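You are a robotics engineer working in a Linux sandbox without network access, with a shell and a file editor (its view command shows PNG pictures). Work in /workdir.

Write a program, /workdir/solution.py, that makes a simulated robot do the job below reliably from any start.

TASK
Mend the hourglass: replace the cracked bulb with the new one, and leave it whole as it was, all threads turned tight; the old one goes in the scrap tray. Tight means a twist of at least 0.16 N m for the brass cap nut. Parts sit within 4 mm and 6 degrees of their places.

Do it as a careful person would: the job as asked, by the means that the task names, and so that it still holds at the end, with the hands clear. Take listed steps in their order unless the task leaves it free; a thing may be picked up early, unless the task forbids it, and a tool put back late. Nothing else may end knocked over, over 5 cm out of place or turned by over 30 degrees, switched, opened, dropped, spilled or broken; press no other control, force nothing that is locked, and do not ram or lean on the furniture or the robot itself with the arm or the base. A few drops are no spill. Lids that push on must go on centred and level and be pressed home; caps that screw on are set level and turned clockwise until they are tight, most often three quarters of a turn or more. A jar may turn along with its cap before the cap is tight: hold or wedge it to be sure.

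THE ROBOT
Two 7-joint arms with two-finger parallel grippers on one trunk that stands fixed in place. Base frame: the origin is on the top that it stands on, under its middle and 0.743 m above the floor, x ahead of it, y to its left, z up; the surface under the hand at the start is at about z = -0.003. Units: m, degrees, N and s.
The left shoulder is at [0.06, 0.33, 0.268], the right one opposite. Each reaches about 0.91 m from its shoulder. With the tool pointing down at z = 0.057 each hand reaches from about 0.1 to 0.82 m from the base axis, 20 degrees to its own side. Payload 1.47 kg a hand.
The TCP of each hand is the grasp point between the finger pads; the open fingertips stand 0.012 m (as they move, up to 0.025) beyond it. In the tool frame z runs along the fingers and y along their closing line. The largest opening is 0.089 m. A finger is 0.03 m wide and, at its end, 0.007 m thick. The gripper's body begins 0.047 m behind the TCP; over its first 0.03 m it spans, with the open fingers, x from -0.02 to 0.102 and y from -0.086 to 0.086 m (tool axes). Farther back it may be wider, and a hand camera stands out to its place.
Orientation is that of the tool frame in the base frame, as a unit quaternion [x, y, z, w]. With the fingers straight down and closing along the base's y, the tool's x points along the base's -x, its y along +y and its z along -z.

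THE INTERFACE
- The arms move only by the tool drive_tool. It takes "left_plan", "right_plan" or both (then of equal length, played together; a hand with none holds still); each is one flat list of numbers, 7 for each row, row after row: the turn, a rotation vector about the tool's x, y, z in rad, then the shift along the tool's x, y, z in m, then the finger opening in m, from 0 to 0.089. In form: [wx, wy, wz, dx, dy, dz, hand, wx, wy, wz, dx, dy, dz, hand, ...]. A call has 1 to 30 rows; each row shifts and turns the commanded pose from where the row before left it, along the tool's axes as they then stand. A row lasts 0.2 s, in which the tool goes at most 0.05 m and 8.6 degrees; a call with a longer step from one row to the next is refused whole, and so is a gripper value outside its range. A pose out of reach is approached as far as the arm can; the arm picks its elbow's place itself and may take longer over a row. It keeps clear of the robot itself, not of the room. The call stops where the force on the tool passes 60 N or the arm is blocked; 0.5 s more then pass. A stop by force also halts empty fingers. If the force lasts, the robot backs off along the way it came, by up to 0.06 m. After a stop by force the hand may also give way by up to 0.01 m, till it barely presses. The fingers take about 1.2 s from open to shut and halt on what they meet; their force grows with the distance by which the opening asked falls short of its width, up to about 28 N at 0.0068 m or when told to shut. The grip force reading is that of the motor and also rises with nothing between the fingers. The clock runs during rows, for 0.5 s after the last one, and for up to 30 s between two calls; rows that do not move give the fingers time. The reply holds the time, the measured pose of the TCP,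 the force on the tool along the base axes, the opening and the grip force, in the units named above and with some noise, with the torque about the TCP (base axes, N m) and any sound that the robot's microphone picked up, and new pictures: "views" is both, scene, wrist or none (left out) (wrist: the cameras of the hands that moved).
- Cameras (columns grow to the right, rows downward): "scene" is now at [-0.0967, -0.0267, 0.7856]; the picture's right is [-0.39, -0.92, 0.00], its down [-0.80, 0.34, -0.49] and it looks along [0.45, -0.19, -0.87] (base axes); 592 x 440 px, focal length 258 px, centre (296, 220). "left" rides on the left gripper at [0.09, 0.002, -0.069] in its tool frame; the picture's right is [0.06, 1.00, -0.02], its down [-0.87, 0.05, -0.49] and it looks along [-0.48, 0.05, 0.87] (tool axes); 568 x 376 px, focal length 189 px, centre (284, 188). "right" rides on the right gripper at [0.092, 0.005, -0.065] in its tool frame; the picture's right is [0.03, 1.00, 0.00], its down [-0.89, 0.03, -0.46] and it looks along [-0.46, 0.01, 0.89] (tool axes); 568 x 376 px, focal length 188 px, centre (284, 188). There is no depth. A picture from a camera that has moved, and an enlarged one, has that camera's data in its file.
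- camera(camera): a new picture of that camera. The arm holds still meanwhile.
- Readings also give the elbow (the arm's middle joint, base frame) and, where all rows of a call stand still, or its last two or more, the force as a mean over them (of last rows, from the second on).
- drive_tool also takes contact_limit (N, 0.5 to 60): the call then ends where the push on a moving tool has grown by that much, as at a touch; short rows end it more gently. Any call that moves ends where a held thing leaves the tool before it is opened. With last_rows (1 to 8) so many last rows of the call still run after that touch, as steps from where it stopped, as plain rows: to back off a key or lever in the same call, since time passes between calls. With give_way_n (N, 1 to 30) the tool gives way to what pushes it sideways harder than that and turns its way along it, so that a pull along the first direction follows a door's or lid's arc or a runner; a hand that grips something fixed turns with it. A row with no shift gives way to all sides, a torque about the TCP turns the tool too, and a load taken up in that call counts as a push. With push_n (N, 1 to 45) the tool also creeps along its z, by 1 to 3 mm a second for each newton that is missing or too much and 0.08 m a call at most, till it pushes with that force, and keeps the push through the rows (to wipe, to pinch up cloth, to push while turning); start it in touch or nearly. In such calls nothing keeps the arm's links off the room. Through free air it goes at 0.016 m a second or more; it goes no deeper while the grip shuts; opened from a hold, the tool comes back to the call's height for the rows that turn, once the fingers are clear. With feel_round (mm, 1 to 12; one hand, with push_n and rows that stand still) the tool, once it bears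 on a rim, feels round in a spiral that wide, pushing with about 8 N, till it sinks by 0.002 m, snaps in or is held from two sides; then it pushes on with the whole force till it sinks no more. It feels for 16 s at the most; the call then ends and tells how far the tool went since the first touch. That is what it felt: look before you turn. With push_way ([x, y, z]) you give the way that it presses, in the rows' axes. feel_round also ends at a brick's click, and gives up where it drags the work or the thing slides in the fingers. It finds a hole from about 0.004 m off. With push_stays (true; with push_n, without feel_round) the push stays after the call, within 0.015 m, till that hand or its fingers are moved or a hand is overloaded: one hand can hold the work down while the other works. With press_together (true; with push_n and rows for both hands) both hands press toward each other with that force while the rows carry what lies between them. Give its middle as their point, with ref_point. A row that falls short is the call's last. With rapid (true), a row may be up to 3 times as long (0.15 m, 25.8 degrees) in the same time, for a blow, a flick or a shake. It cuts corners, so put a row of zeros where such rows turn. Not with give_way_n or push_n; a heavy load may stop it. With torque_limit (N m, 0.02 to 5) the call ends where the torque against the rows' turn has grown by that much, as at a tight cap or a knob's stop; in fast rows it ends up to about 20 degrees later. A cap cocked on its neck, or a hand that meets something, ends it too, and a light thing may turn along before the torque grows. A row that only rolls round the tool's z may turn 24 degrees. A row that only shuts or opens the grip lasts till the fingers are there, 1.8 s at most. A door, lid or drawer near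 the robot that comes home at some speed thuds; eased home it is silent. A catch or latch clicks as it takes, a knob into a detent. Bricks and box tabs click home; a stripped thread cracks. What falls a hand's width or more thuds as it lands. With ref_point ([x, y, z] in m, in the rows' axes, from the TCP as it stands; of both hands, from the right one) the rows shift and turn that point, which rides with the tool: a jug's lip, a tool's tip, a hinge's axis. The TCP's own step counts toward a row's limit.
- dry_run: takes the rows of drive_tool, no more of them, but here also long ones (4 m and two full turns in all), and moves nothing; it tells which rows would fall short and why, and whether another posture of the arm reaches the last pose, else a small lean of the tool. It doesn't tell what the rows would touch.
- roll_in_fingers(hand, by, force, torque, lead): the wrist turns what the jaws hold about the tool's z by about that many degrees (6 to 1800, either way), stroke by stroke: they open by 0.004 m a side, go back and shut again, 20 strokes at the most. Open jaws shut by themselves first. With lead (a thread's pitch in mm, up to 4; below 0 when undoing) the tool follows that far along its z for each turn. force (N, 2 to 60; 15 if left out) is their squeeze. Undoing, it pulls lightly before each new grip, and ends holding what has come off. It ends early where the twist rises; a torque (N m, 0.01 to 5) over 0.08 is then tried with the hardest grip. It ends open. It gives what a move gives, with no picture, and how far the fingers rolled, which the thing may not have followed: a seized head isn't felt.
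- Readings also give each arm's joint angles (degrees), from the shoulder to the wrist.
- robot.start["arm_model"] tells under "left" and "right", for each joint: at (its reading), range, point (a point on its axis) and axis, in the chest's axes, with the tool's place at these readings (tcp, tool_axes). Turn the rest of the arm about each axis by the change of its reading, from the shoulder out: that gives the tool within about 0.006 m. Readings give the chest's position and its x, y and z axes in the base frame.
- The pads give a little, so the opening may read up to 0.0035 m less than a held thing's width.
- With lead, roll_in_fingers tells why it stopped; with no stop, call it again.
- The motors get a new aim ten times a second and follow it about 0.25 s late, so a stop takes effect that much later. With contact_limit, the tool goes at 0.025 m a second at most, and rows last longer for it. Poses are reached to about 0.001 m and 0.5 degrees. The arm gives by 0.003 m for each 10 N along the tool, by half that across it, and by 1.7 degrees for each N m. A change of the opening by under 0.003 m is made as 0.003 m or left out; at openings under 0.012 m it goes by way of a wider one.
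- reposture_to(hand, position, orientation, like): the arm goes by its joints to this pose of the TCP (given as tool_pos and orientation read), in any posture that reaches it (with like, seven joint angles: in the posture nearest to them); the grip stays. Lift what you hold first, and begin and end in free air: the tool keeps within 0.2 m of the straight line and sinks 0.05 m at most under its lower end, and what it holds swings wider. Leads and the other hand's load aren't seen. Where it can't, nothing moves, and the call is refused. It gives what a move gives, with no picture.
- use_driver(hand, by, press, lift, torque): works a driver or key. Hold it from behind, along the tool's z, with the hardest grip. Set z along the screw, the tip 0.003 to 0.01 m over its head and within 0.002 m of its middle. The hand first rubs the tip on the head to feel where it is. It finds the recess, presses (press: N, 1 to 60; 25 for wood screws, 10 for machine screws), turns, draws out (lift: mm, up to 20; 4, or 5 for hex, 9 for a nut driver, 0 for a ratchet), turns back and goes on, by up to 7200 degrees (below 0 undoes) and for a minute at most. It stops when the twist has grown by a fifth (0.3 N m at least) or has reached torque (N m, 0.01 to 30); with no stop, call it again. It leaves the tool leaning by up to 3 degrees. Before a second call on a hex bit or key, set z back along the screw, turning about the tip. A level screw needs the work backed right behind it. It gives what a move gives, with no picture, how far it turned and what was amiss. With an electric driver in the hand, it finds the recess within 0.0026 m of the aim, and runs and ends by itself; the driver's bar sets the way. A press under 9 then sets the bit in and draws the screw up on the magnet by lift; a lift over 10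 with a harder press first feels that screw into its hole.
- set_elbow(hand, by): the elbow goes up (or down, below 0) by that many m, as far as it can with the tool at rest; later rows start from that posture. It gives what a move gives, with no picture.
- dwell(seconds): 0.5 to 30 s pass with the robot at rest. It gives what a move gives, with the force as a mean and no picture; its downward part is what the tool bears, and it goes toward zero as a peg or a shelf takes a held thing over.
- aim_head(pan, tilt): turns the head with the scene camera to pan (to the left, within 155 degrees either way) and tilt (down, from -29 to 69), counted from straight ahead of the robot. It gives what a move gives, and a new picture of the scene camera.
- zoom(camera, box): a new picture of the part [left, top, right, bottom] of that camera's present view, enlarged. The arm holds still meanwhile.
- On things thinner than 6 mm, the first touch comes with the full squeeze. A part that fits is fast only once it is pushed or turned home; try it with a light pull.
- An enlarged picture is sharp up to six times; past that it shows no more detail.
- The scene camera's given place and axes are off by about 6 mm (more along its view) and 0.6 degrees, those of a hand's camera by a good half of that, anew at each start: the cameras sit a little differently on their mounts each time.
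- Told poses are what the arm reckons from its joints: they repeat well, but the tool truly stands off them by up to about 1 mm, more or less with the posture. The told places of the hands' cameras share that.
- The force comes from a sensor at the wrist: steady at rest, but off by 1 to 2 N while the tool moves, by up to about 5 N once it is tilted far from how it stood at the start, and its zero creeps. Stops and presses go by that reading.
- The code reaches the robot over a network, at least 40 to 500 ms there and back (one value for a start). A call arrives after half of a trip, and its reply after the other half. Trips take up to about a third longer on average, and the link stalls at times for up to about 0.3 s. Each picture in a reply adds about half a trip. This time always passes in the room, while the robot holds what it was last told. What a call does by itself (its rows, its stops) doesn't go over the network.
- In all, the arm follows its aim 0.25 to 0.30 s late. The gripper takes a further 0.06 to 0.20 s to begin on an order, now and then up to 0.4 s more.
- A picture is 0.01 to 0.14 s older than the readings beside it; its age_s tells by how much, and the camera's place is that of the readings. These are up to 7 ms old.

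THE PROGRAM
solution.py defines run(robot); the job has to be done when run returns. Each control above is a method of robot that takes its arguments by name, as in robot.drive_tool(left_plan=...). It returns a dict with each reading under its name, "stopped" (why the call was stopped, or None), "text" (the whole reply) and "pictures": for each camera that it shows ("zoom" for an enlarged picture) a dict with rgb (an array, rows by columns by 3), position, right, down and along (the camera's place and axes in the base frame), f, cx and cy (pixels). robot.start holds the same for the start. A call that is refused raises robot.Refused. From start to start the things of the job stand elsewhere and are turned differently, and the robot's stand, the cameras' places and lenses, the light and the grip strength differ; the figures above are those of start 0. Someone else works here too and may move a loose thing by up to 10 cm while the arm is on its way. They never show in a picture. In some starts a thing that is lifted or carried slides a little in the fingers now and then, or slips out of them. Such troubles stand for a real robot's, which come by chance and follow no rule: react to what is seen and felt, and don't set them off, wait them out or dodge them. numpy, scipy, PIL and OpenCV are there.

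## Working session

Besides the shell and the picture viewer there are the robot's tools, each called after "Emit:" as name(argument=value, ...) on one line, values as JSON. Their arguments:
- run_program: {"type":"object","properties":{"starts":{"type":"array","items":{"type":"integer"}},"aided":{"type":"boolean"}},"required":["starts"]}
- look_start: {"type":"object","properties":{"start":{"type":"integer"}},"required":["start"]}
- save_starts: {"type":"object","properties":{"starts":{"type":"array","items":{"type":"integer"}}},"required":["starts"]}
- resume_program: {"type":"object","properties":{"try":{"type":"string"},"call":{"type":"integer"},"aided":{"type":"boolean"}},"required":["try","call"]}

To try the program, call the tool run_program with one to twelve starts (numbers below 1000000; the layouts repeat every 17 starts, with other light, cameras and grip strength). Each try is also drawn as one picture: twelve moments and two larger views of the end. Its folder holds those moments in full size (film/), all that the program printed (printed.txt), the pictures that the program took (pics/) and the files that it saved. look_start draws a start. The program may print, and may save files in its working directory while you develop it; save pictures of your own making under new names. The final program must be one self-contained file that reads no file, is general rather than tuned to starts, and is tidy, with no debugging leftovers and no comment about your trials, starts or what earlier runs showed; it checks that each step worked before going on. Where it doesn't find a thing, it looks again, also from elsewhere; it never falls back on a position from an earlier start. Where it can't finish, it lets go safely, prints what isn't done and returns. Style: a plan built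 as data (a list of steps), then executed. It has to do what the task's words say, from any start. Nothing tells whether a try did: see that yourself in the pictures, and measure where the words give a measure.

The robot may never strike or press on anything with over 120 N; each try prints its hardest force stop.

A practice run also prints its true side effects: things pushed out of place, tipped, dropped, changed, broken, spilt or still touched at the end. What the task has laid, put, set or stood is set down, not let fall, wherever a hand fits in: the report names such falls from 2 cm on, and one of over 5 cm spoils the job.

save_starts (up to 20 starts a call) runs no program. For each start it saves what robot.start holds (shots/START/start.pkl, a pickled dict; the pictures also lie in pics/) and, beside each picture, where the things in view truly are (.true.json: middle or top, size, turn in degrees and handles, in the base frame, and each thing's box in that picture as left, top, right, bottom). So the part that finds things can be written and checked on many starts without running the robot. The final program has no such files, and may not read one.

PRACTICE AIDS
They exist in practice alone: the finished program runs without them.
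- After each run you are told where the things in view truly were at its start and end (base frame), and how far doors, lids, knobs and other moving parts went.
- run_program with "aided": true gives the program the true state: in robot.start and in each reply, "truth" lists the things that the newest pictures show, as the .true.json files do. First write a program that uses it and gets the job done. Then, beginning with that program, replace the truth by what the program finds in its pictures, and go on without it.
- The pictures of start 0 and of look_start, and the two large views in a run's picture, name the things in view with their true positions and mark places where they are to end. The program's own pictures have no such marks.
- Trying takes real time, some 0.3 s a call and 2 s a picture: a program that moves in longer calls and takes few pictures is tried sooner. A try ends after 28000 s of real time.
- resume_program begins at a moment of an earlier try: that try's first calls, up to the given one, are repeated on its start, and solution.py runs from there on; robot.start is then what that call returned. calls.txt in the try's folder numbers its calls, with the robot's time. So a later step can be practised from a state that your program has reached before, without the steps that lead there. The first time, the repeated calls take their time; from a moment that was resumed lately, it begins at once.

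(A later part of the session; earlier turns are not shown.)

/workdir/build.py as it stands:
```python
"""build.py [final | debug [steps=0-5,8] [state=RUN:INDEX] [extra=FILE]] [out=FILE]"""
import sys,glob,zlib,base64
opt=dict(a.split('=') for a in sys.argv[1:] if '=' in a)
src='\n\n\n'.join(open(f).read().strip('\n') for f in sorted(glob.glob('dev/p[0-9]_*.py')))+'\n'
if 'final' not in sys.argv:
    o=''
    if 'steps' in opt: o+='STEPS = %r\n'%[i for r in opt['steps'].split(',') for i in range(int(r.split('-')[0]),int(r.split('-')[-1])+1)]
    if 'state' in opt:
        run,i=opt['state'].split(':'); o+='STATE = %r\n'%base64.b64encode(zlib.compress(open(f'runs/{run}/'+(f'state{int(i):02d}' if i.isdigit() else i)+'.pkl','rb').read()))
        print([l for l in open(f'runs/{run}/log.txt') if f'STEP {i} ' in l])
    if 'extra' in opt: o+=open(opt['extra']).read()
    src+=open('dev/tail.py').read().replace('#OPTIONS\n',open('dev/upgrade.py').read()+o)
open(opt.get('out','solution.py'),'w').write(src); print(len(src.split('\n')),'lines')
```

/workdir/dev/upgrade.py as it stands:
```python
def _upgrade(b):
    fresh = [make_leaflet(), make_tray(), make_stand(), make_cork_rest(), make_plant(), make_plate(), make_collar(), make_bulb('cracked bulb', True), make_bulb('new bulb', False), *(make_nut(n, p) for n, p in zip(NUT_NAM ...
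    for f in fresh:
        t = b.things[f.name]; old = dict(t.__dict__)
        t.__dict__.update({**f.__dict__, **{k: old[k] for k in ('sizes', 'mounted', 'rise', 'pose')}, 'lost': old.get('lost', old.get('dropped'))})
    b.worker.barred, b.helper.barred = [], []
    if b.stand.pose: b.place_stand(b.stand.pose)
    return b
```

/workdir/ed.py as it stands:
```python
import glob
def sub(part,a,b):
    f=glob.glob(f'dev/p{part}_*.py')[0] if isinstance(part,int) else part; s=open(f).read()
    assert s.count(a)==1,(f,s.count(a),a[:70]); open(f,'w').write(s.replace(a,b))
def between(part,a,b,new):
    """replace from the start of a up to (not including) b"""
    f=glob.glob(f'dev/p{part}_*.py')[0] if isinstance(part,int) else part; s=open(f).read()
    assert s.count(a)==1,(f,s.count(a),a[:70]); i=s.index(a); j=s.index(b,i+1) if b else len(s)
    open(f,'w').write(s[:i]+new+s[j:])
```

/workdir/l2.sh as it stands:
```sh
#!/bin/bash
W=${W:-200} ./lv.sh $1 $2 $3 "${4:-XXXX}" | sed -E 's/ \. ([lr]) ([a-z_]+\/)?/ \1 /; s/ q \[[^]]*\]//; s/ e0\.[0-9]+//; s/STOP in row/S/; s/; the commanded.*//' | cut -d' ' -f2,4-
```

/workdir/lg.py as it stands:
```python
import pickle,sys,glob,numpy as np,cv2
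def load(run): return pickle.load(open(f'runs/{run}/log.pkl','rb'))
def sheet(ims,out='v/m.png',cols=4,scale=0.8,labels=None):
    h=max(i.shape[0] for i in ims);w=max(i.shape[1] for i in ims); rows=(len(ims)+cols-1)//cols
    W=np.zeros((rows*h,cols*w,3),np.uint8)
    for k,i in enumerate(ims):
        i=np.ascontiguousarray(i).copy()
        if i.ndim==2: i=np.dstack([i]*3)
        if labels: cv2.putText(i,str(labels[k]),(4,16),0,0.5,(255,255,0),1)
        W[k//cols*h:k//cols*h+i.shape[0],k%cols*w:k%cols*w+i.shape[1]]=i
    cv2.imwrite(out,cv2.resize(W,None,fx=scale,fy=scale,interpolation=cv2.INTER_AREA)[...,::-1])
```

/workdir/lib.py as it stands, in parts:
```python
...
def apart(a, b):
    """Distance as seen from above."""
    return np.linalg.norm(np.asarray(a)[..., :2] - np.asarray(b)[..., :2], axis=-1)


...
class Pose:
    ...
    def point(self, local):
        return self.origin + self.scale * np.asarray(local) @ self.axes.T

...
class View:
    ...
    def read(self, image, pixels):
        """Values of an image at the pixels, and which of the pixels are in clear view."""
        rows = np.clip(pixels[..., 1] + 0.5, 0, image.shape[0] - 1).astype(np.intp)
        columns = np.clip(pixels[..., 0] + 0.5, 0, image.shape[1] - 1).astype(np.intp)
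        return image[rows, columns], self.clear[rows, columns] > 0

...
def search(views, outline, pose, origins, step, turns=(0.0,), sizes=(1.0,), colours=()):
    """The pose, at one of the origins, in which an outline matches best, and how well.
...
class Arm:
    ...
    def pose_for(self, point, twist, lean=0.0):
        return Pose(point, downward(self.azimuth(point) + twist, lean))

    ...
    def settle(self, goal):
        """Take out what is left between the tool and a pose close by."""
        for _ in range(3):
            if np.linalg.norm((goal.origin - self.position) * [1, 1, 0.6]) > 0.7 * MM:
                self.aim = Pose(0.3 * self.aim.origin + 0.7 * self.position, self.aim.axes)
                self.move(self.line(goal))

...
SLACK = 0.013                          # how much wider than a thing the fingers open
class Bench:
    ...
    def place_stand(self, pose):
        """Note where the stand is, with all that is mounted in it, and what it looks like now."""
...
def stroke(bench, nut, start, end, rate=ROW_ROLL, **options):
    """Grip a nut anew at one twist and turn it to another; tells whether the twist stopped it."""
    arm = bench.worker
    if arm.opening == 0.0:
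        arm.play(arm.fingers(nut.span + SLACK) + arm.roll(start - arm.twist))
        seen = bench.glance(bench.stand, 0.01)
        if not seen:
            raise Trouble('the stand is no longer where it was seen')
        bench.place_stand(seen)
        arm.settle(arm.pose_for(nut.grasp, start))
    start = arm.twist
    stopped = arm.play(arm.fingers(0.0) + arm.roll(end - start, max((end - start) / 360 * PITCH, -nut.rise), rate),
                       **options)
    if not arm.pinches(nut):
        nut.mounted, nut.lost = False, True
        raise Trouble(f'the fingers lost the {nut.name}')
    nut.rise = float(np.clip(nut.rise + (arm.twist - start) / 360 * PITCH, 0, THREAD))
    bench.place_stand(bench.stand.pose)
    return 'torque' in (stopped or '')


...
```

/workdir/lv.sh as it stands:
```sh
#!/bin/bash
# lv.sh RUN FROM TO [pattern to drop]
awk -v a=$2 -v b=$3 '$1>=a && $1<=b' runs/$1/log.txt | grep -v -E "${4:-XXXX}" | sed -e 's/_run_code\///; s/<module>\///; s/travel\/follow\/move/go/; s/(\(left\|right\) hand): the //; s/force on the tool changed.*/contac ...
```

```bash
cd /workdir; ./l2.sh 029_start116 398 432 | cut -c1-200; python fp.py 029_start116 405 430 cols=3 w=520
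```

```text
398 l go 23 [.2705 .1817 .2045] tw152 F [.2,0.0,-.2] T .0 w .0189
399 l lower/creep 20 [.2705 .1814 .1881] tw152 F [1.0,-.9,-.1] T .01 w .0189 S 13 contact
400 l lower/creep 9 [.2705 .1814 .1881] tw152 F [.6,-.4,0.2] T .01 w .0189 S 3 contact
400 lowered .3
401 l screw_on_nut/start_nut 14 [.2708 .1807 .1871] tw-152 F [-.3,0.9,4.0] T .03 w .0189
402 l is_threaded/creep 13 [.2706 .1808 .1871] tw-152 F [-.2,0.5,0.2] T -.01 w .0189 S 5 contact
403 l is_threaded/creep 13 [.2706 .1808 .1871] tw-152 F [-.1,0.7,-.1] T -.01 w .0189 S 2 contact
404 l screw_on_nut/stroke 15 [.2703 .1811 .187 ] tw152 F [.2,-.1,0.2] T .0 w .0316
405 fit match stand .45 [ .3161 .162 -.0056] y38.1 t0.0 s0.949 moved [ .3 -.8 . ] | rise 4.1 
406 l screw_on_nut/stroke 15 [.2708 .1813 .186 ] tw-152 F [1.1,0.2,0.1] T -.02 w .0189
407 l screw_on_nut/stroke 15 [.2709 .1809 .186 ] tw152 F [.6,-.1,0.3] T .0 w .0313
408 fit match stand .44 [ .3163 .1622 -.0056] y37.9 t0.0 s0.949 moved [.2 .2 . ] | rise 3.3 
409 l screw_on_nut/stroke 15 [.2711 .1812 .1854] tw-152 F [2.6,0.6,2.6] T .02 w .0189
410 l screw_on_nut/stroke 15 [.2707 .1815 .1849] tw152 F [.8,0.0,0.2] T .0 w .0316
411 fit match stand .40 [ .3163 .1616 -.0056] y37.4 t0.0 s0.949 moved [-.1 -.5 . ] | rise 2.5 
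412 l settle/move 1 [.271 .1803 .1852] tw152 F [.6,-.2,0.1] T .0 w .0316
413 l screw_on_nut/stroke 15 [.2711 .1803 .1844] tw-152 F [.6,0.9,3.5] T .01 w .0189
414 l screw_on_nut/stroke 15 [.271 .18 .1838] tw153 F [.4,0.0,0.1] T .0 w .0319
415 fit match stand .35 [ .3156 .161 -.0056] y58.5 t0.0 s0.949 moved [-.7 -.7 . ] | rise 1.8 
416 l settle/move 1 [.266 .1619 .185 ] tw152 F [1.4,1.5,0.6] T .0 w .0325
417 l screw_on_nut/stroke 15 [.2661 .1619 .1846] tw-152 F [-.3,-1.8,3.6] T .04 w .0189
418 l screw_on_nut/stroke 15 [.2662 .1622 .1837] tw152 F [.4,-.1,0.1] T .01 w .0316
419 fit match stand .25 [ .317 .1482 -.0056] y41.6 t0.0 s0.949 moved [ 1.4 -12.8 . ] | rise 1.0 
419 TROUBLE the stand is no longer where it was seen
420 l follow/move 3 [.2654 .1625 .2691] tw153 F [.4,0.1,0.1] T -.01 w .0316
421 l go 5 [.315 .1613 .2492] tw96 F [.2,-.1,0.1] T -.01 w .0496
423 l go 10 [.315 .1613 .2498] tw-88 F [.3,-.3,0.1] T .01 w .0496
424 fit match stand .59 [ .3187 .1454 -.0054] y45.5 t0.0 s0.949 moved [ 3.2 -15.5 .2] 
425 l go 14 [.2704 .1578 .2062] tw152 F [.3,-.2,0.1] T .01 w .0316
426 fit match stand .52 [ .3189 .1455 -.0056] y45.5 t0.0 s0.949 moved [.2 .1 . ] 
427 l reach_for/creep 6 [.2708 .1579 .1834] tw153 F [.6,-.1,0.3] T .0 w .0316
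428 l screw_on_nut/stroke 22 [.2709 .1584 .1827] tw-152 F [-.4,0.8,0.3] T .02 w .0183
429 l screw_on_nut/stroke 15 [.2709 .1579 .1832] tw152 F [.6,-.1,0.0] T -.01 w .0313
430 fit match stand .40 [ .3181 .145 -.0056] y45.3 t0.0 s0.949 moved [-.6 -.4 . ] | rise .2 
431 l screw_on_nut/stroke 22 [.2707 .1581 .183 ] tw113 F [-1.0,-1.0,0.3] T -.06 w .0183 S 6 torque grew by the amount asked
432 l screw_on_nut/stroke 11 [.2706 .1585 .1831] tw-92 F [.6,-.1,0.0] T .0 w .0313
9
```

View /workdir/v/f.png

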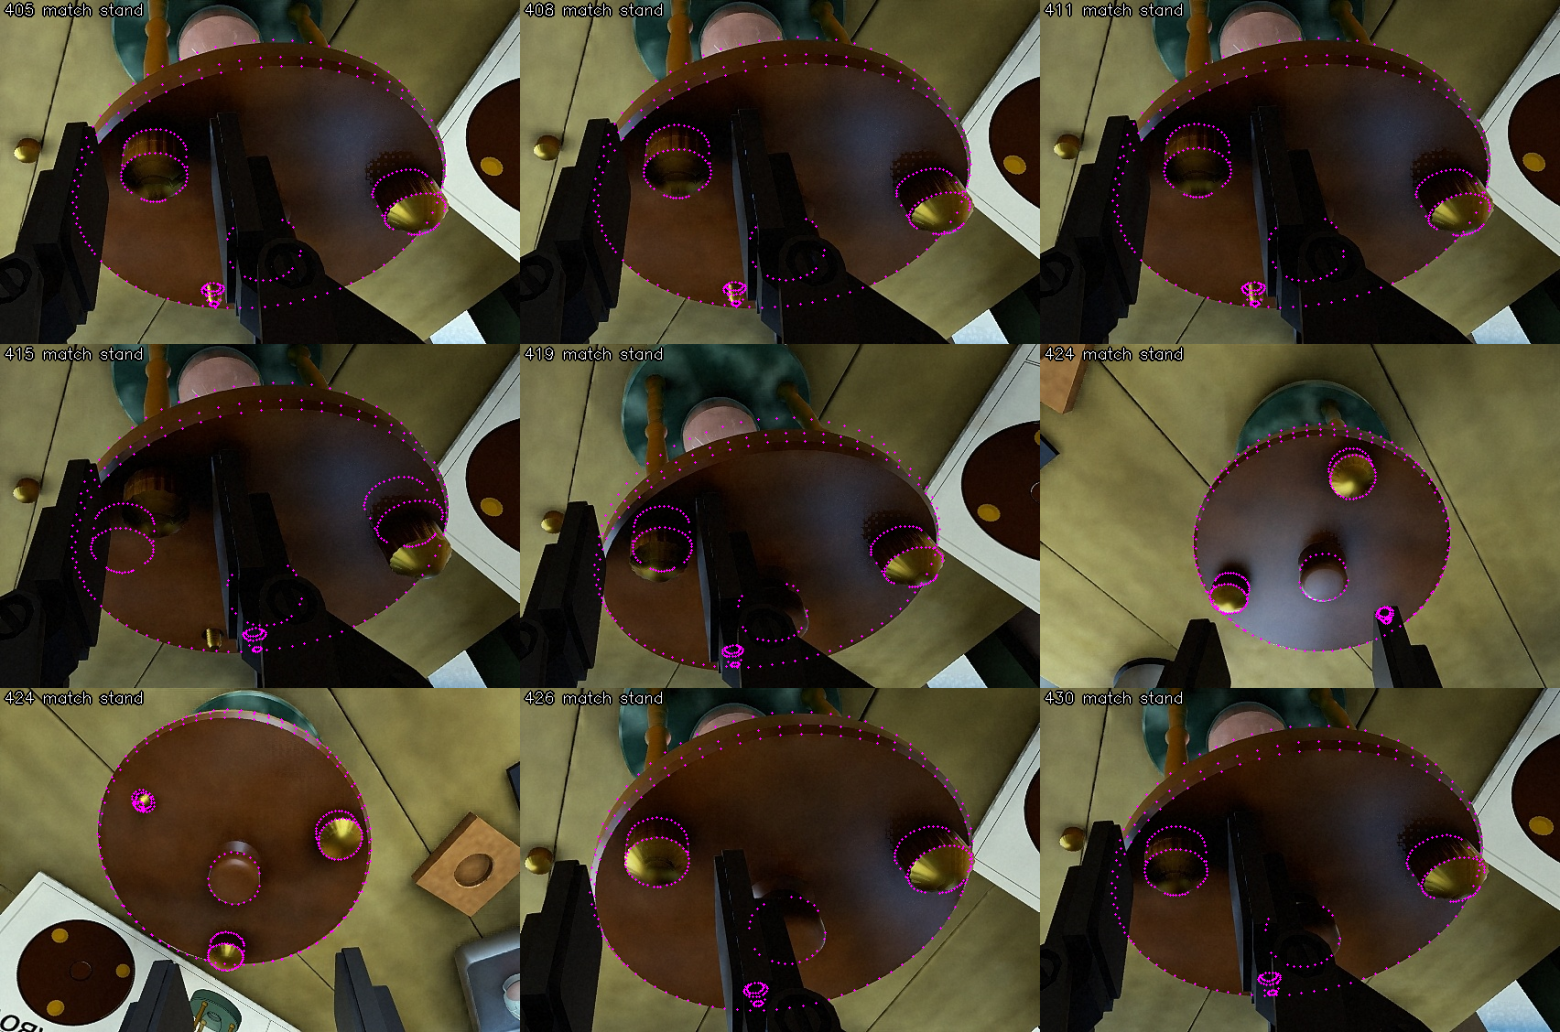

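```bash
cd /workdir; cat > g1.py <<'E'
import glob,re,numpy as np
out=[]
for f in sorted(glob.glob('runs/02[35679]_*/log.txt')):
    L=open(f).read().split('\n'); last=None; pend=False; cur=None
    for l in L:
        m=re.search(r'\. [lr] (\S+) \d+ \[([^\]]+)\]',l)
        if m:
            p=np.array(m.group(2).split(),float)
            if pend and 'settle' in m.group(1): cur=np.linalg.norm((p-base)[:2])
            elif pend:
                out.append((cur*1e3,f,n)); pend=False
            last=p
        elif '| rise' in l: pend=True; base=last; cur=0; n=l.split()[0]
out.sort(reverse=True)
print(len(out),np.percentile([o[0] for o in out],[50,90,99]))
for o in out[:25]: print('%.1f'%o[0],o[1],o[2])
E
python g1.py
```

```text
2011 [0.80622577 1.72046505 2.95938554]
20.0 runs/023_start43/log.txt 179
18.8 runs/029_start116/log.txt 415
9.2 runs/029_start121/log.txt 480
8.8 runs/023_start43/log.txt 239
4.8 runs/023_start39/log.txt 423
4.1 runs/023_start50/log.txt 515
4.0 runs/026_start111/log.txt 699
4.0 runs/023_start45/log.txt 413
3.6 runs/026_start101/log.txt 148
3.5 runs/023_start46/log.txt 429
3.5 runs/026_start111/log.txt 711
3.3 runs/023_start43/log.txt 614
3.3 runs/026_start111/log.txt 687
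3.2 runs/023_start45/log.txt 409
3.2 runs/026_start107/log.txt 510
3.2 runs/023_start45/log.txt 417
3.1 runs/026_start107/log.txt 424
3.1 runs/026_start111/log.txt 691
3.1 runs/023_start35/log.txt 529
3.0 runs/029_start119/log.txt 506
3.0 runs/029_start113/log.txt 535
2.9 runs/026_start107/log.txt 432
2.9 runs/029_start113/log.txt 473
2.8 runs/025_start60/log.txt 728
2.8 runs/029_start113/log.txt 424
```

```bash
cd /workdir; ./l2.sh 029_start121 472 490 | cut -c1-170; ./l2.sh 023_start43 174 186 | cut -c1-170;  ./l2.sh 023_start43 234 246 | cut -c1-170
```

```text
472 fit match stand .40 [ .3272 -.1093 -.0068] y-7.4 t0.0 s1.042 moved [-.3 .3 . ] | rise 3.3 
473 l settle/move 1 [ .3065 -.0597 .2015] tw152 F [.0,-.9,0.2] T .0 w .0337
474 l screw_on_nut/stroke 15 [ .3057 -.0593 .2007] tw-153 F [-2.4,-.9,3.7] T .01 w .0209
475 l screw_on_nut/stroke 15 [ .3064 -.0596 .2001] tw152 F [.2,-.9,0.2] T .0 w .0341
476 fit match stand .41 [ .3271 -.1089 -.0068] y-7.7 t0.0 s1.042 moved [-.1 .4 . ] | rise 2.5 
477 l settle/move 1 [ .3061 -.0583 .2006] tw152 F [.2,-.9,0.0] T .0 w .0341
478 l screw_on_nut/stroke 15 [ .307 -.0576 .1996] tw-152 F [-.7,0.9,1.5] T .0 w .0205
479 l screw_on_nut/stroke 15 [ .3066 -.0587 .1992] tw152 F [.2,-.7,0.2] T .0 w .0332
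480 fit match stand .37 [ .328 -.1086 -.0068] y-16.9 t0.0 s1.042 moved [.9 .3 . ] | rise 1.8 
481 l settle/move 1 [ .3151 -.0552 .2001] tw152 F [-.8,-1.3,0.0] T .01 w .0337
482 l settle/move 1 [ .3154 -.0561 .1996] tw152 F [-2.1,-.2,-.3] T -.01 w .0337
483 l screw_on_nut/stroke 15 [ .3161 -.0563 .1994] tw-152 F [.7,-1.1,2.8] T .02 w .0205
484 l screw_on_nut/stroke 15 [ .3165 -.0559 .1978] tw152 F [.1,-1.2,0.0] T .01 w .0328
485 fit match stand .44 [ .3325 -.108 -.0068] y-15.4 t0.0 s1.042 moved [4.5 .6 . ] | rise 1.0 
486 l settle/move 1 [ .3187 -.0557 .1988] tw152 F [.2,-1.0,0.3] T .01 w .0332
487 l screw_on_nut/stroke 21 [ .3187 -.0556 .1979] tw-152 F [.2,-1.2,0.1] T .0 w .02
488 l screw_on_nut/stroke 15 [ .3189 -.0558 .1985] tw152 F [.3,-.9,-.3] T .01 w .0332
489 fit match stand .40 [ .3336 -.108 -.0068] y-13.4 t0.0 s1.042 moved [1.1 . . ] | rise .2 
490 l settle/move 1 [ .3178 -.056 .1985] tw152 F [.0,-1.1,0.2] T .0 w .0332
174 l settle/move 1 [ .1576 -.1485 .2051] tw-8 F [.1,0.3,0.2] T .0 w .0312
175 fit match stand .46 [ .1789 -.104 -.0086] y4.4 t0.0 s0.952 moved [-. .3 . ] err [-1.1 1. -.6] yaw .4 tilt 0
176 l reach_for/creep 7 [ .1576 -.1487 .1807] tw-8 F [.1,0.4,0.5] T .01 w .0312
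177 l stroke 9 [ .1573 -.1491 .1814] tw152 F [.0,-2.5,0.5] T -.01 w .0189
178 l stroke 9 [ .1582 -.1482 .1818] tw-9 F [.2,0.3,0.2] T .0 w .0312
179 fit match stand .33 [ .1785 -.1041 -.0086] y28.7 t0.0 s0.952 moved [-.5 .2 . ] err [-.5 .9 -.6] yaw 24.7 tilt 0 | rise .4 err [-.4 -. -.4] yaw -39.5 tilt 0
180 l settle/move 1 [ .1774 -.1538 .1816] tw-8 F [-.1,0.4,0.1] T .0 w .0312
181 l stroke 9 [ .1769 -.1532 .1825] tw152 F [-.7,2.8,1.4] T -.02 w .0184
182 l stroke 9 [ .1771 -.1542 .1822] tw-8 F [.3,0.4,0.2] T .01 w .0317
183 fit match stand .47 [ .1862 -.1076 -.0086] y18.2 t0.0 s0.952 moved [ 7.7 -3.5 . ] err [-.8 .4 -.6] yaw .2 tilt 0 | rise .8 err [.3 2.4 . ] yaw 55.7 tilt 0
184 l settle/move 1 [ .176 -.1558 .1819] tw-8 F [.0,0.4,0.1] T .01 w .0317
185 l stroke 9 [ .1762 -.1558 .1821] tw152 F [.0,0.2,0.2] T .02 w .0189
186 l stroke 9 [ .176 -.1557 .1828] tw-8 F [.1,0.0,0.3] T .0 w .032
234 l settle/move 1 [ .1745 -.1538 .1855] tw-8 F [.1,0.3,0.1] T .0 w .0317
235 l stroke 9 [ .1748 -.1546 .1853] tw152 F [.5,-2.5,0.0] T -.02 w .0189
236 l is_threaded/creep 12 [ .1743 -.1542 .1854] tw152 F [.2,-2.1,-.1] T .02 w .0189 S 4 contact
237 l is_threaded/creep 12 [ .1744 -.1543 .1853] tw152 F [.7,-1.9,0.1] T -.01 w .0189 S 4 contact
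238 l stroke 9 [ .1747 -.1536 .1853] tw-8 F [.4,0.5,-.2] T -.01 w .032
239 fit match stand .38 [ .1845 -.1056 -.0086] y28.6 t0.0 s0.952 moved [-.9 .1 . ] err [-1.5 .4 -.6] yaw 11.6 tilt 0 | rise 4.5 err [-.4 -. -1.5] yaw -35.6 tilt 0
240 l settle/move 1 [ .1823 -.1554 .186 ] tw-8 F [-2.0,0.4,0.3] T .0 w .0323
241 l settle/move 1 [ .1833 -.1554 .1857] tw-8 F [-2.3,0.1,2.1] T .0 w .0323
242 l stroke 9 [ .1833 -.1537 .186 ] tw152 F [.0,3.6,2.5] T -.01 w .0184
243 l is_threaded/creep 13 [ .1832 -.1541 .186 ] tw152 F [.3,3.1,0.0] T -.01 w .0184 S 4 contact
244 l is_threaded/creep 13 [ .1833 -.1542 .186 ] tw152 F [-.1,1.2,0.3] T .0 w .0184 S 3 contact
245 l stroke 9 [ .1846 -.1545 .1858] tw-9 F [.9,0.5,-.2] T .01 w .0312
246 fit match stand .45 [ .189 -.1066 -.0086] y22.5 t0.0 s0.952 moved [ 4.5 -1. . ] err [-1. .4 -.6] yaw -.5 tilt 0 | rise 4.5 err [-.7 .8 -1.5] yaw 52.6 tilt 0
```

```bash
cd /workdir; python - <<'E'
from ed import *
sub(8,"""        bench.place_stand(seen)
        arm.settle(arm.pose_for(nut.grasp, start))
""","""        if apart(seen.point(nut.seat), arm.position) < SLACK / 2:    # the nut is still between the fingers
            bench.place_stand(seen)
            arm.settle(arm.pose_for(nut.grasp, start))
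""")
E
python build.py final out=lib.py; python mock.py 17 18 2>&1 | tail -4; python build.py debug
```

```text
2009 lines
0 views 3 walls [-0.8   0.96] err [3, 2, 7, 3] 5s right [  0. -50.] shift [0. 0.] [304, 304, 304] 45,-50:d17,r58 46,-43:d16,r30 40,-56:d18,r48 44,-30:d16,r44 33,-60:d19,r56 hold 0 [ 54.  72.  -0.  47.  57.  64. -17.] 1s [304, 304, 304] t884 calls 442 pics 133
1 views 3 walls [-0.8  1. ] err [2, 1, 4, 2] 5s left [ 60. -85.] shift [0.03 0.01] [304, 304, 304] 21,2:d22,r21 39,9:d30,r31 42,17:d40,r27 48,27:d50,r55 18,-4:d16,r33 hold 0 [-14.   6.   2. 157.  42.  62. -75.] 0s [128, 304, 120] t968 calls 484 pics 143
2145 lines
```

Emit:
run_program(starts=[122,128,130,131,132,133,134,135,136,137,138,139], aided=false)

```text
start 122: the program ran to its end; ended at 1144 s after 557 calls; force stops 0; side effects: none; picture: runs/030_start122/film.png
truly, at the start (base frame, m): hourglass stand middle [0.332, -0.125, 0.089], turned -64.0 degrees; new bulb middle [0.234, 0.064, 0.066], turned -127.0 degrees; walnut top plate middle [0.332, -0.125, 0.182], turned -64.0 degrees; brass cap nut middle [0.383, -0.1, 0.187], turned -64.0 degrees; brass cap nut middle [0.286, -0.093, 0.187], turned -64.0 degrees; brass cap nut middle [0.328, -0.181, 0.187], turned -64.0 degrees; cracked bulb middle [0.332, -0.125, 0.088], turned -64.0 degrees; scrap top [0.269, 0.446, -0.003], turned -91.0 degrees; leaflet middle [0.578, 0.214, 0.117], turned -94.0 degrees
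truly, at the end (base frame, m): hourglass stand middle [0.332, -0.126, 0.089], turned -64.0 degrees; new bulb middle [0.333, -0.126, 0.088], turned -128.0 degrees; cork collar middle [0.332, -0.126, 0.159], turned -73.0 degrees; walnut top plate middle [0.333, -0.126, 0.182], turned -64.0 degrees; brass cap nut middle [0.382, -0.101, 0.187], turned -8.0 degrees; brass cap nut middle [0.285, -0.095, 0.187], turned 12.0 degrees; brass cap nut middle [0.328, -0.182, 0.187], turned -50.0 degrees; cracked bulb middle [0.274, 0.457, 0.071], turned 0.0 degrees; scrap top [0.269, 0.446, -0.003], turned -91.0 degrees; aloe plant middle [0.628, -0.289, 0.141], turned -91.0 degrees; leaflet middle [0.578, 0.214, 0.117], turned -94.0 degrees; cork rest middle [0.253, 0.259, 0.002], turned -71.0 degrees; scrap tray middle [0.269, 0.446, 0.01], turned -91.0 degrees
The hourglass is mended.

start 128: the program ran to its end; ended at 1088 s after 582 calls; force stops 3, the hardest at 98 N; side effects: hg rest was pushed out of place; picture: runs/030_start128/film.png
truly, at the start (base frame, m): hourglass stand middle [0.188, -0.239, 0.076], turned -87.0 degrees; new bulb middle [0.323, -0.168, 0.056], turned -95.0 degrees; walnut top plate middle [0.188, -0.239, 0.158], turned -87.0 degrees; brass cap nut middle [0.238, -0.236, 0.162], turned -87.0 degrees; brass cap nut middle [0.161, -0.197, 0.162], turned -87.0 degrees; brass cap nut middle [0.166, -0.283, 0.162], turned -87.0 degrees; cracked bulb middle [0.188, -0.239, 0.075], turned -87.0 degrees; scrap top [0.264, 0.217, -0.004], turned -99.0 degrees; cork rest middle [0.319, -0.025, -0.001], turned -134.0 degrees; leaflet middle [0.609, 0.073, 0.12], turned -108.0 degrees; aloe plant middle [0.649, -0.503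, 0.139], turned -89.0 degrees
truly, at the end (base frame, m): hourglass stand middle [0.245, 0.008, 0.076], turned 49.0 degrees; new bulb middle [0.245, 0.007, 0.075], turned 41.0 degrees; walnut top plate middle [0.245, 0.007, 0.158], turned 49.0 degrees; brass cap nut middle [0.208, 0.04, 0.162], turned 64.0 degrees; brass cap nut middle [0.366, 0.088, -0.001], turned 48.0 degrees; brass cap nut middle [0.345, -0.077, -0.001], turned 12.0 degrees; cracked bulb middle [0.263, 0.218, 0.06], turned -60.0 degrees; scrap top [0.264, 0.217, -0.004], turned -99.0 degrees; aloe plant middle [0.649, -0.503, 0.139], turned -89.0 degrees; scrap tray middle [0.264, 0.217, 0.008], turned -99.0 degrees
T379 the top plate slipped out of the fingers
T479 the stand is no longer where it was seen
T495 the stand is no longer where it was seen
T514 the fingers lost the first cap nut
T543 the first cap nut does not come up
T562 the left arm fell short (stopped in row 14 (left hand): the force on the tool passed its limit at 98 N (the re
T564 the left arm fell short (stopped in row 8 (left hand): the force on the tool passed its limit at 91 N (the rea
Could not screw on the first cap nut, because the left arm fell short (stopped in row 8 (left hand): the force on the tool passed its limit at 91 N (the readings are from after the stop); the commanded pose is now the measured one).
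T566 the left arm fell short (stopped in row 8 (left hand): the force on the tool passed its limit at 87 N (the rea
T568 the robot refused drive_tool (row 1 steps farther than a row can; nothing moved)
T570 the robot refused drive_tool (row 1 steps farther than a row can; nothing moved)
T572 the robot refused drive_tool (row 1 steps farther than a row can; nothing moved)
T574 the robot refused drive_tool (row 1 steps farther than a row can; nothing moved)
T576 the robot refused drive_tool (row 1 steps farther than a row can; nothing moved)
Not done: screw on the first cap nut; screw on the second cap nut; screw on the third cap nut; hold the stand; tighten the first cap nut; tighten the second cap nut; tighten the third cap nut; let go of the stand; put the hourglass back in its place; take the hands away.

start 130: the program ran to its end; ended at 2018 s after 1025 calls; force stops 0; side effects: none; picture: runs/030_start130/film.png
truly, at the start (base frame, m): hourglass stand middle [0.359, -0.049, 0.089], turned -79.0 degrees; new bulb middle [0.4, 0.176, 0.068], turned 154.0 degrees; walnut top plate middle [0.359, -0.049, 0.178], turned -79.0 degrees; brass cap nut middle [0.412, -0.039, 0.183], turned -79.0 degrees; brass cap nut middle [0.324, -0.009, 0.183], turned -79.0 degrees; brass cap nut middle [0.342, -0.1, 0.183], turned -79.0 degrees; cracked bulb middle [0.359, -0.049, 0.088], turned -79.0 degrees; scrap top [0.301, 0.346, 0.002], turned -75.0 degrees; leaflet middle [0.559, 0.285, 0.125], turned -88.0 degrees; cork rest middle [0.301, 0.167, 0.006], turned -92.0 degrees
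truly, at the end (base frame, m): hourglass stand middle [0.336, -0.037, 0.089], turned -80.0 degrees; new bulb middle [0.336, -0.037, 0.088], turned -87.0 degrees; cork collar middle [0.337, -0.037, 0.156], turned -80.0 degrees; walnut top plate middle [0.336, -0.038, 0.178], turned -80.0 degrees; brass cap nut middle [0.389, -0.028, 0.183], turned -24.0 degrees; brass cap nut middle [0.302, 0.004, 0.183], turned -23.0 degrees; brass cap nut middle [0.318, -0.087, 0.183], turned 37.0 degrees; cracked bulb middle [0.3, 0.35, 0.072], turned -26.0 degrees; scrap top [0.301, 0.346, 0.002], turned -75.0 degrees; leaflet middle [0.559, 0.285, 0.125], turned -88.0 degrees; scrap tray middle [0.301, 0.346, 0.014], turned -75.0 degrees
T721 the stand does not stay where it is put
T785 the stand does not stay where it is put
T844 the stand does not stay where it is put
T905 the stand does not stay where it is put
T964 the stand does not stay where it is put
T1024 the stand does not stay where it is put
Could not put the hourglass back in its place, because the stand does not stay where it is put.
Not done: put the hourglass back in its place.

start 131: the program ran to its end; ended at 1209 s after 567 calls; force stops 0; side effects: none; picture: runs/030_start131/film.png
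truly, at the start (base frame, m): hourglass stand middle [0.21, -0.053, 0.084], turned -139.0 degrees; new bulb middle [0.395, 0.128, 0.063], turned -61.0 degrees; walnut top plate middle [0.21, -0.053, 0.171], turned -139.0 degrees; brass cap nut middle [0.244, -0.093, 0.175], turned -139.0 degrees; brass cap nut middle [0.227, -0.004, 0.175], turned -139.0 degrees; brass cap nut middle [0.159, -0.063, 0.175], turned -139.0 degrees; cracked bulb middle [0.21, -0.053, 0.083], turned -139.0 degrees; scrap top [0.292, 0.404, -0.001], turned -84.0 degrees; cork rest middle [0.298, 0.18, 0.003], turned -90.0 degrees; leaflet middle [0.626, 0.238, 0.123], turned -82.0 degrees
truly, at the end (base frame, m): hourglass stand middle [0.209, -0.051, 0.084], turned -138.0 degrees; new bulb middle [0.209, -0.052, 0.083], turned -139.0 degrees; cork collar middle [0.209, -0.052, 0.149], turned -138.0 degrees; walnut top plate middle [0.21, -0.051, 0.171], turned -139.0 degrees; brass cap nut middle [0.244, -0.09, 0.175], turned 15.0 degrees; brass cap nut middle [0.226, -0.002, 0.175], turned -22.0 degrees; brass cap nut middle [0.158, -0.062, 0.175], turned -115.0 degrees; cracked bulb middle [0.287, 0.41, 0.067], turned -11.0 degrees; scrap top [0.292, 0.404, -0.001], turned -84.0 degrees; scrap tray middle [0.292, 0.404, 0.01], turned -84.0 degrees; leaflet middle [0.626, 0.238, 0.123], turned -82.0 degrees
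T304 the top plate slipped out of the fingers
The hourglass is mended.

start 132: the program ran to its end; ended at 1335 s after 626 calls; force stops 0; side effects: none; picture: runs/030_start132/film.png
truly, at the start (base frame, m): hourglass stand middle [0.282, -0.145, 0.082], turned -146.0 degrees; new bulb middle [0.115, -0.049, 0.061], turned 4.0 degrees; walnut top plate middle [0.282, -0.145, 0.168], turned -146.0 degrees; brass cap nut middle [0.311, -0.188, 0.173], turned -146.0 degrees; brass cap nut middle [0.305, -0.098, 0.173], turned -146.0 degrees; brass cap nut middle [0.23, -0.149, 0.173], turned -146.0 degrees; cracked bulb middle [0.282, -0.145, 0.081], turned -146.0 degrees; scrap top [0.267, 0.211, -0.003], turned -108.0 degrees; aloe plant middle [0.603, -0.53, 0.14], turned -93.0 degrees; leaflet middle [0.572, 0.002, 0.124], turned -82.0 degrees; cork rest middle [0.323, 0.012, 0.001], turned -117.0 degrees
truly, at the end (base frame, m): hourglass stand middle [0.282, -0.145, 0.082], turned -145.0 degrees; new bulb middle [0.282, -0.145, 0.081], turned -38.0 degrees; cork collar middle [0.283, -0.145, 0.146], turned 150.0 degrees; walnut top plate middle [0.281, -0.144, 0.168], turned -145.0 degrees; brass cap nut middle [0.312, -0.187, 0.173], turned 72.0 degrees; brass cap nut middle [0.304, -0.097, 0.173], turned -75.0 degrees; brass cap nut middle [0.23, -0.149, 0.173], turned -110.0 degrees; cracked bulb middle [0.262, 0.217, 0.064], turned -59.0 degrees; scrap top [0.267, 0.211, -0.003], turned -108.0 degrees; aloe plant middle [0.603, -0.53, 0.14], turned -93.0 degrees; scrap tray middle [0.267, 0.211, 0.008], turned -108.0 degrees
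T272 the cork collar is no longer where it was seen
The hourglass is mended.

start 133: the program ran to its end; ended at 1122 s after 561 calls; force stops 0; side effects: none; picture: runs/030_start133/film.png
truly, at the start (base frame, m): hourglass stand middle [0.316, 0.166, 0.079], turned -58.0 degrees; new bulb middle [0.336, 0.278, 0.059], turned -79.0 degrees; walnut top plate middle [0.316, 0.166, 0.161], turned -58.0 degrees; brass cap nut middle [0.358, 0.192, 0.165], turned -58.0 degrees; brass cap nut middle [0.273, 0.189, 0.165], turned -58.0 degrees; brass cap nut middle [0.318, 0.117, 0.165], turned -58.0 degrees; cracked bulb middle [0.316, 0.166, 0.078], turned -58.0 degrees; scrap top [0.204, 0.521, -0.001], turned -100.0 degrees; scrap tray middle [0.204, 0.521, 0.011], turned -100.0 degrees; leaflet middle [0.581, 0.314, 0.123], turned -78.0 degrees; cork rest middle [0.197, 0.331, 0.003], turned -67.0 degrees; aloe plant middle [0.621, -0.178, 0.143], turned -87.0 degrees
truly, at the end (base frame, m): hourglass stand middle [0.318, 0.165, 0.079], turned -58.0 degrees; new bulb middle [0.317, 0.165, 0.078], turned -161.0 degrees; walnut top plate middle [0.318, 0.165, 0.161], turned -58.0 degrees; brass cap nut middle [0.359, 0.192, 0.165], turned 62.0 degrees; brass cap nut middle [0.274, 0.188, 0.165], turned 55.0 degrees; brass cap nut middle [0.32, 0.116, 0.165], turned -24.0 degrees; cracked bulb middle [0.203, 0.53, 0.063], turned -95.0 degrees; scrap top [0.204, 0.521, -0.001], turned -100.0 degrees; leaflet middle [0.581, 0.314, 0.123], turned -78.0 degrees
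The hourglass is mended.

start 134: the program ran to its end; ended at 1210 s after 647 calls; force stops 0; side effects: none; picture: runs/030_start134/film.png
truly, at the start (base frame, m): hourglass stand middle [0.213, -0.026, 0.09], turned -77.0 degrees; new bulb middle [0.145, 0.095, 0.067], turned -67.0 degrees; walnut top plate middle [0.213, -0.026, 0.182], turned -77.0 degrees; brass cap nut middle [0.267, -0.014, 0.186], turned -77.0 degrees; brass cap nut middle [0.176, 0.015, 0.186], turned -77.0 degrees; brass cap nut middle [0.197, -0.079, 0.186], turned -77.0 degrees; scrap top [0.249, 0.442, -0.001], turned -88.0 degrees; leaflet middle [0.528, 0.279, 0.129], turned -95.0 degrees
truly, at the end (base frame, m): hourglass stand middle [0.212, -0.026, 0.09], turned -78.0 degrees; new bulb middle [0.211, -0.026, 0.089], turned 99.0 degrees; cork collar middle [0.212, -0.026, 0.158], turned 11.0 degrees; walnut top plate middle [0.213, -0.027, 0.182], turned -78.0 degrees; brass cap nut middle [0.267, -0.014, 0.186], turned -8.0 degrees; brass cap nut middle [0.175, 0.015, 0.186], turned -8.0 degrees; brass cap nut middle [0.196, -0.079, 0.186], turned -61.0 degrees; cracked bulb middle [0.25, 0.446, 0.072], turned 1.0 degrees; scrap top [0.249, 0.442, -0.001], turned -88.0 degrees; leaflet middle [0.528, 0.279, 0.129], turned -95.0 degrees; cork rest middle [0.238, 0.256, 0.004], turned -75.0 degrees; scrap tray middle [0.249, 0.442, 0.012], turned -88.0 degrees
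T287 the cork collar is no longer where it was seen
The hourglass is mended.

start 135: the program ran to its end; ended at 1439 s after 750 calls; force stops 0; side effects: none; picture: runs/030_start135/film.png
truly, at the start (base frame, m): hourglass stand middle [0.235, -0.276, 0.076], turned -119.0 degrees; new bulb middle [0.41, -0.196, 0.056], turned 150.0 degrees; walnut top plate middle [0.235, -0.276, 0.158], turned -119.0 degrees; brass cap nut middle [0.279, -0.3, 0.162], turned -119.0 degrees; brass cap nut middle [0.235, -0.226, 0.162], turned -119.0 degrees; brass cap nut middle [0.193, -0.301, 0.162], turned -119.0 degrees; cracked bulb middle [0.235, -0.276, 0.075], turned -119.0 degrees; scrap top [0.293, 0.162, -0.005], turned -108.0 degrees; leaflet middle [0.527, 0.125, 0.118], turned -101.0 degrees; cork rest middle [0.264, 0.001, -0.001], turned -107.0 degrees; scrap tray middle [0.293, 0.162, 0.008], turned -108.0 degrees
truly, at the end (base frame, m): hourglass stand middle [0.237, -0.277, 0.076], turned -119.0 degrees; new bulb middle [0.237, -0.277, 0.075], turned 89.0 degrees; walnut top plate middle [0.238, -0.277, 0.158], turned -120.0 degrees; brass cap nut middle [0.28, -0.301, 0.162], turned -10.0 degrees; brass cap nut middle [0.237, -0.227, 0.162], turned -2.0 degrees; brass cap nut middle [0.194, -0.302, 0.162], turned -116.0 degrees; cracked bulb middle [0.297, 0.157, 0.06], turned 173.0 degrees; scrap top [0.293, 0.162, -0.005], turned -108.0 degrees; leaflet middle [0.527, 0.125, 0.118], turned -101.0 degrees
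T516 the second cap nut is no longer where it was seen
T529 the second cap nut is no longer where it was seen
The hourglass is mended.

start 136: the program ran to its end; ended at 1405 s after 675 calls; force stops 0; side effects: none; picture: runs/030_start136/film.png
truly, at the start (base frame, m): hourglass stand middle [0.311, -0.408, 0.088], turned -111.0 degrees; new bulb middle [0.336, -0.179, 0.066], turned 14.0 degrees; walnut top plate middle [0.311, -0.408, 0.176], turned -111.0 degrees; brass cap nut middle [0.361, -0.427, 0.18], turned -111.0 degrees; brass cap nut middle [0.303, -0.355, 0.18], turned -111.0 degrees; brass cap nut middle [0.27, -0.441, 0.18], turned -111.0 degrees; cracked bulb middle [0.311, -0.408, 0.087], turned -111.0 degrees; scrap top [0.243, 0.127, 0.001], turned -71.0 degrees; cork rest middle [0.252, -0.048, 0.005], turned -81.0 degrees; leaflet middle [0.573, -0.045, 0.124], turned -68.0 degrees; scrap tray middle [0.243, 0.127, 0.013], turned -71.0 degrees
truly, at the end (base frame, m): hourglass stand middle [0.313, -0.407, 0.088], turned -111.0 degrees; new bulb middle [0.314, -0.407, 0.087], turned -109.0 degrees; walnut top plate middle [0.313, -0.408, 0.176], turned -111.0 degrees; brass cap nut middle [0.363, -0.426, 0.18], turned -111.0 degrees; brass cap nut middle [0.305, -0.355, 0.18], turned 73.0 degrees; brass cap nut middle [0.272, -0.441, 0.18], turned -70.0 degrees; cracked bulb middle [0.25, 0.146, 0.07], turned 32.0 degrees; scrap top [0.243, 0.127, 0.001], turned -71.0 degrees; drilled log middle [0.221, 0.803, 0.03], turned -84.0 degrees; cane bundle middle [0.136, 0.793, 0.029], turned -84.0 degrees
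T272 the new bulb slipped out of the fingers
The hourglass is mended.

start 137: the program ran to its end; ended at 1302 s after 660 calls; force stops 0; side effects: none; picture: runs/030_start137/film.png
truly, at the start (base frame, m): hourglass stand middle [0.237, -0.2, 0.078], turned -133.0 degrees; new bulb middle [0.379, -0.035, 0.058], turned -2.0 degrees; walnut top plate middle [0.237, -0.2, 0.158], turned -133.0 degrees; brass cap nut middle [0.272, -0.233, 0.162], turned -133.0 degrees; brass cap nut middle [0.248, -0.153, 0.162], turned -133.0 degrees; brass cap nut middle [0.191, -0.214, 0.162], turned -133.0 degrees; cracked bulb middle [0.237, -0.2, 0.077], turned -133.0 degrees; scrap top [0.288, 0.203, -0.001], turned -109.0 degrees; leaflet middle [0.566, -0.065, 0.12], turned -106.0 degrees; cork rest middle [0.314, -0.048, 0.003], turned -96.0 degrees; aloe plant middle [0.607, -0.551, 0.143], turned -94.0 degrees; scrap tray middle [0.288, 0.203, 0.01], turned -109.0 degrees
truly, at the end (base frame, m): hourglass stand middle [0.235, -0.2, 0.078], turned -134.0 degrees; new bulb middle [0.236, -0.2, 0.077], turned 55.0 degrees; walnut top plate middle [0.236, -0.2, 0.158], turned -134.0 degrees; brass cap nut middle [0.27, -0.233, 0.162], turned 91.0 degrees; brass cap nut middle [0.247, -0.153, 0.162], turned -106.0 degrees; brass cap nut middle [0.189, -0.213, 0.162], turned 170.0 degrees; cracked bulb middle [0.287, 0.206, 0.062], turned -59.0 degrees; scrap top [0.288, 0.203, -0.001], turned -109.0 degrees; aloe plant middle [0.607, -0.551, 0.143], turned -94.0 degrees; scrap tray middle [0.288, 0.203, 0.01], turned -109.0 degrees
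The hourglass is mended.

start 138: the program ran to its end; ended at 1296 s after 639 calls; force stops 0; side effects: none; picture: runs/030_start138/film.png
truly, at the start (base frame, m): hourglass stand middle [0.323, -0.112, 0.086], turned -99.0 degrees; new bulb middle [0.167, 0.083, 0.064], turned -36.0 degrees; walnut top plate middle [0.323, -0.112, 0.176], turned -99.0 degrees; brass cap nut middle [0.376, -0.121, 0.18], turned -99.0 degrees; brass cap nut middle [0.303, -0.062, 0.18], turned -99.0 degrees; brass cap nut middle [0.289, -0.155, 0.18], turned -99.0 degrees; cracked bulb middle [0.323, -0.112, 0.085], turned -99.0 degrees; scrap top [0.303, 0.28, -0.003], turned -91.0 degrees; leaflet middle [0.605, 0.085, 0.122], turned -106.0 degrees; cork rest middle [0.333, 0.101, 0.002], turned -52.0 degrees; scrap tray middle [0.303, 0.28, 0.009], turned -91.0 degrees
truly, at the end (base frame, m): hourglass stand middle [0.324, -0.112, 0.086], turned -101.0 degrees; new bulb middle [0.324, -0.112, 0.085], turned -41.0 degrees; cork collar middle [0.324, -0.112, 0.153], turned -29.0 degrees; walnut top plate middle [0.324, -0.112, 0.176], turned -101.0 degrees; brass cap nut middle [0.377, -0.122, 0.18], turned -88.0 degrees; brass cap nut middle [0.306, -0.061, 0.18], turned -156.0 degrees; brass cap nut middle [0.288, -0.153, 0.18], turned -87.0 degrees; cracked bulb middle [0.299, 0.278, 0.068], turned -42.0 degrees; scrap top [0.303, 0.28, -0.003], turned -91.0 degrees; aloe plant middle [0.627, -0.45, 0.141], turned -93.0 degrees; scrap tray middle [0.303, 0.28, 0.009], turned -91.0 degrees
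The hourglass is mended.

start 139: the program ran to its end; ended at 1131 s after 595 calls; force stops 0; side effects: none; picture: runs/030_start139/film.png
truly, at the start (base frame, m): hourglass stand middle [0.332, -0.125, 0.089], turned -64.0 degrees; new bulb middle [0.234, 0.064, 0.066], turned -127.0 degrees; walnut top plate middle [0.332, -0.125, 0.182], turned -64.0 degrees; brass cap nut middle [0.383, -0.1, 0.187], turned -64.0 degrees; brass cap nut middle [0.286, -0.093, 0.187], turned -64.0 degrees; brass cap nut middle [0.328, -0.181, 0.187], turned -64.0 degrees; cracked bulb middle [0.332, -0.125, 0.088], turned -64.0 degrees; scrap top [0.269, 0.446, -0.003], turned -91.0 degrees; leaflet middle [0.578, 0.214, 0.117], turned -94.0 degrees; cork rest middle [0.253, 0.259, 0.002], turned -71.0 degrees
truly, at the end (base frame, m): hourglass stand middle [0.334, -0.127, 0.089], turned -66.0 degrees; new bulb middle [0.335, -0.127, 0.088], turned -133.0 degrees; cork collar middle [0.336, -0.127, 0.159], turned -68.0 degrees; walnut top plate middle [0.334, -0.126, 0.182], turned -66.0 degrees; brass cap nut middle [0.385, -0.104, 0.187], turned -112.0 degrees; brass cap nut middle [0.289, -0.094, 0.187], turned 12.0 degrees; brass cap nut middle [0.328, -0.183, 0.187], turned 11.0 degrees; cracked bulb middle [0.275, 0.446, 0.071], turned -1.0 degrees; scrap top [0.269, 0.446, -0.003], turned -91.0 degrees; aloe plant middle [0.628, -0.289, 0.141], turned -91.0 degrees; leaflet middle [0.578, 0.214, 0.117], turned -94.0 degrees; cork rest middle [0.253, 0.259, 0.002], turned -71.0 degrees; scrap tray middle [0.269, 0.446, 0.01], turned -91.0 degrees
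The hourglass is mended.
```

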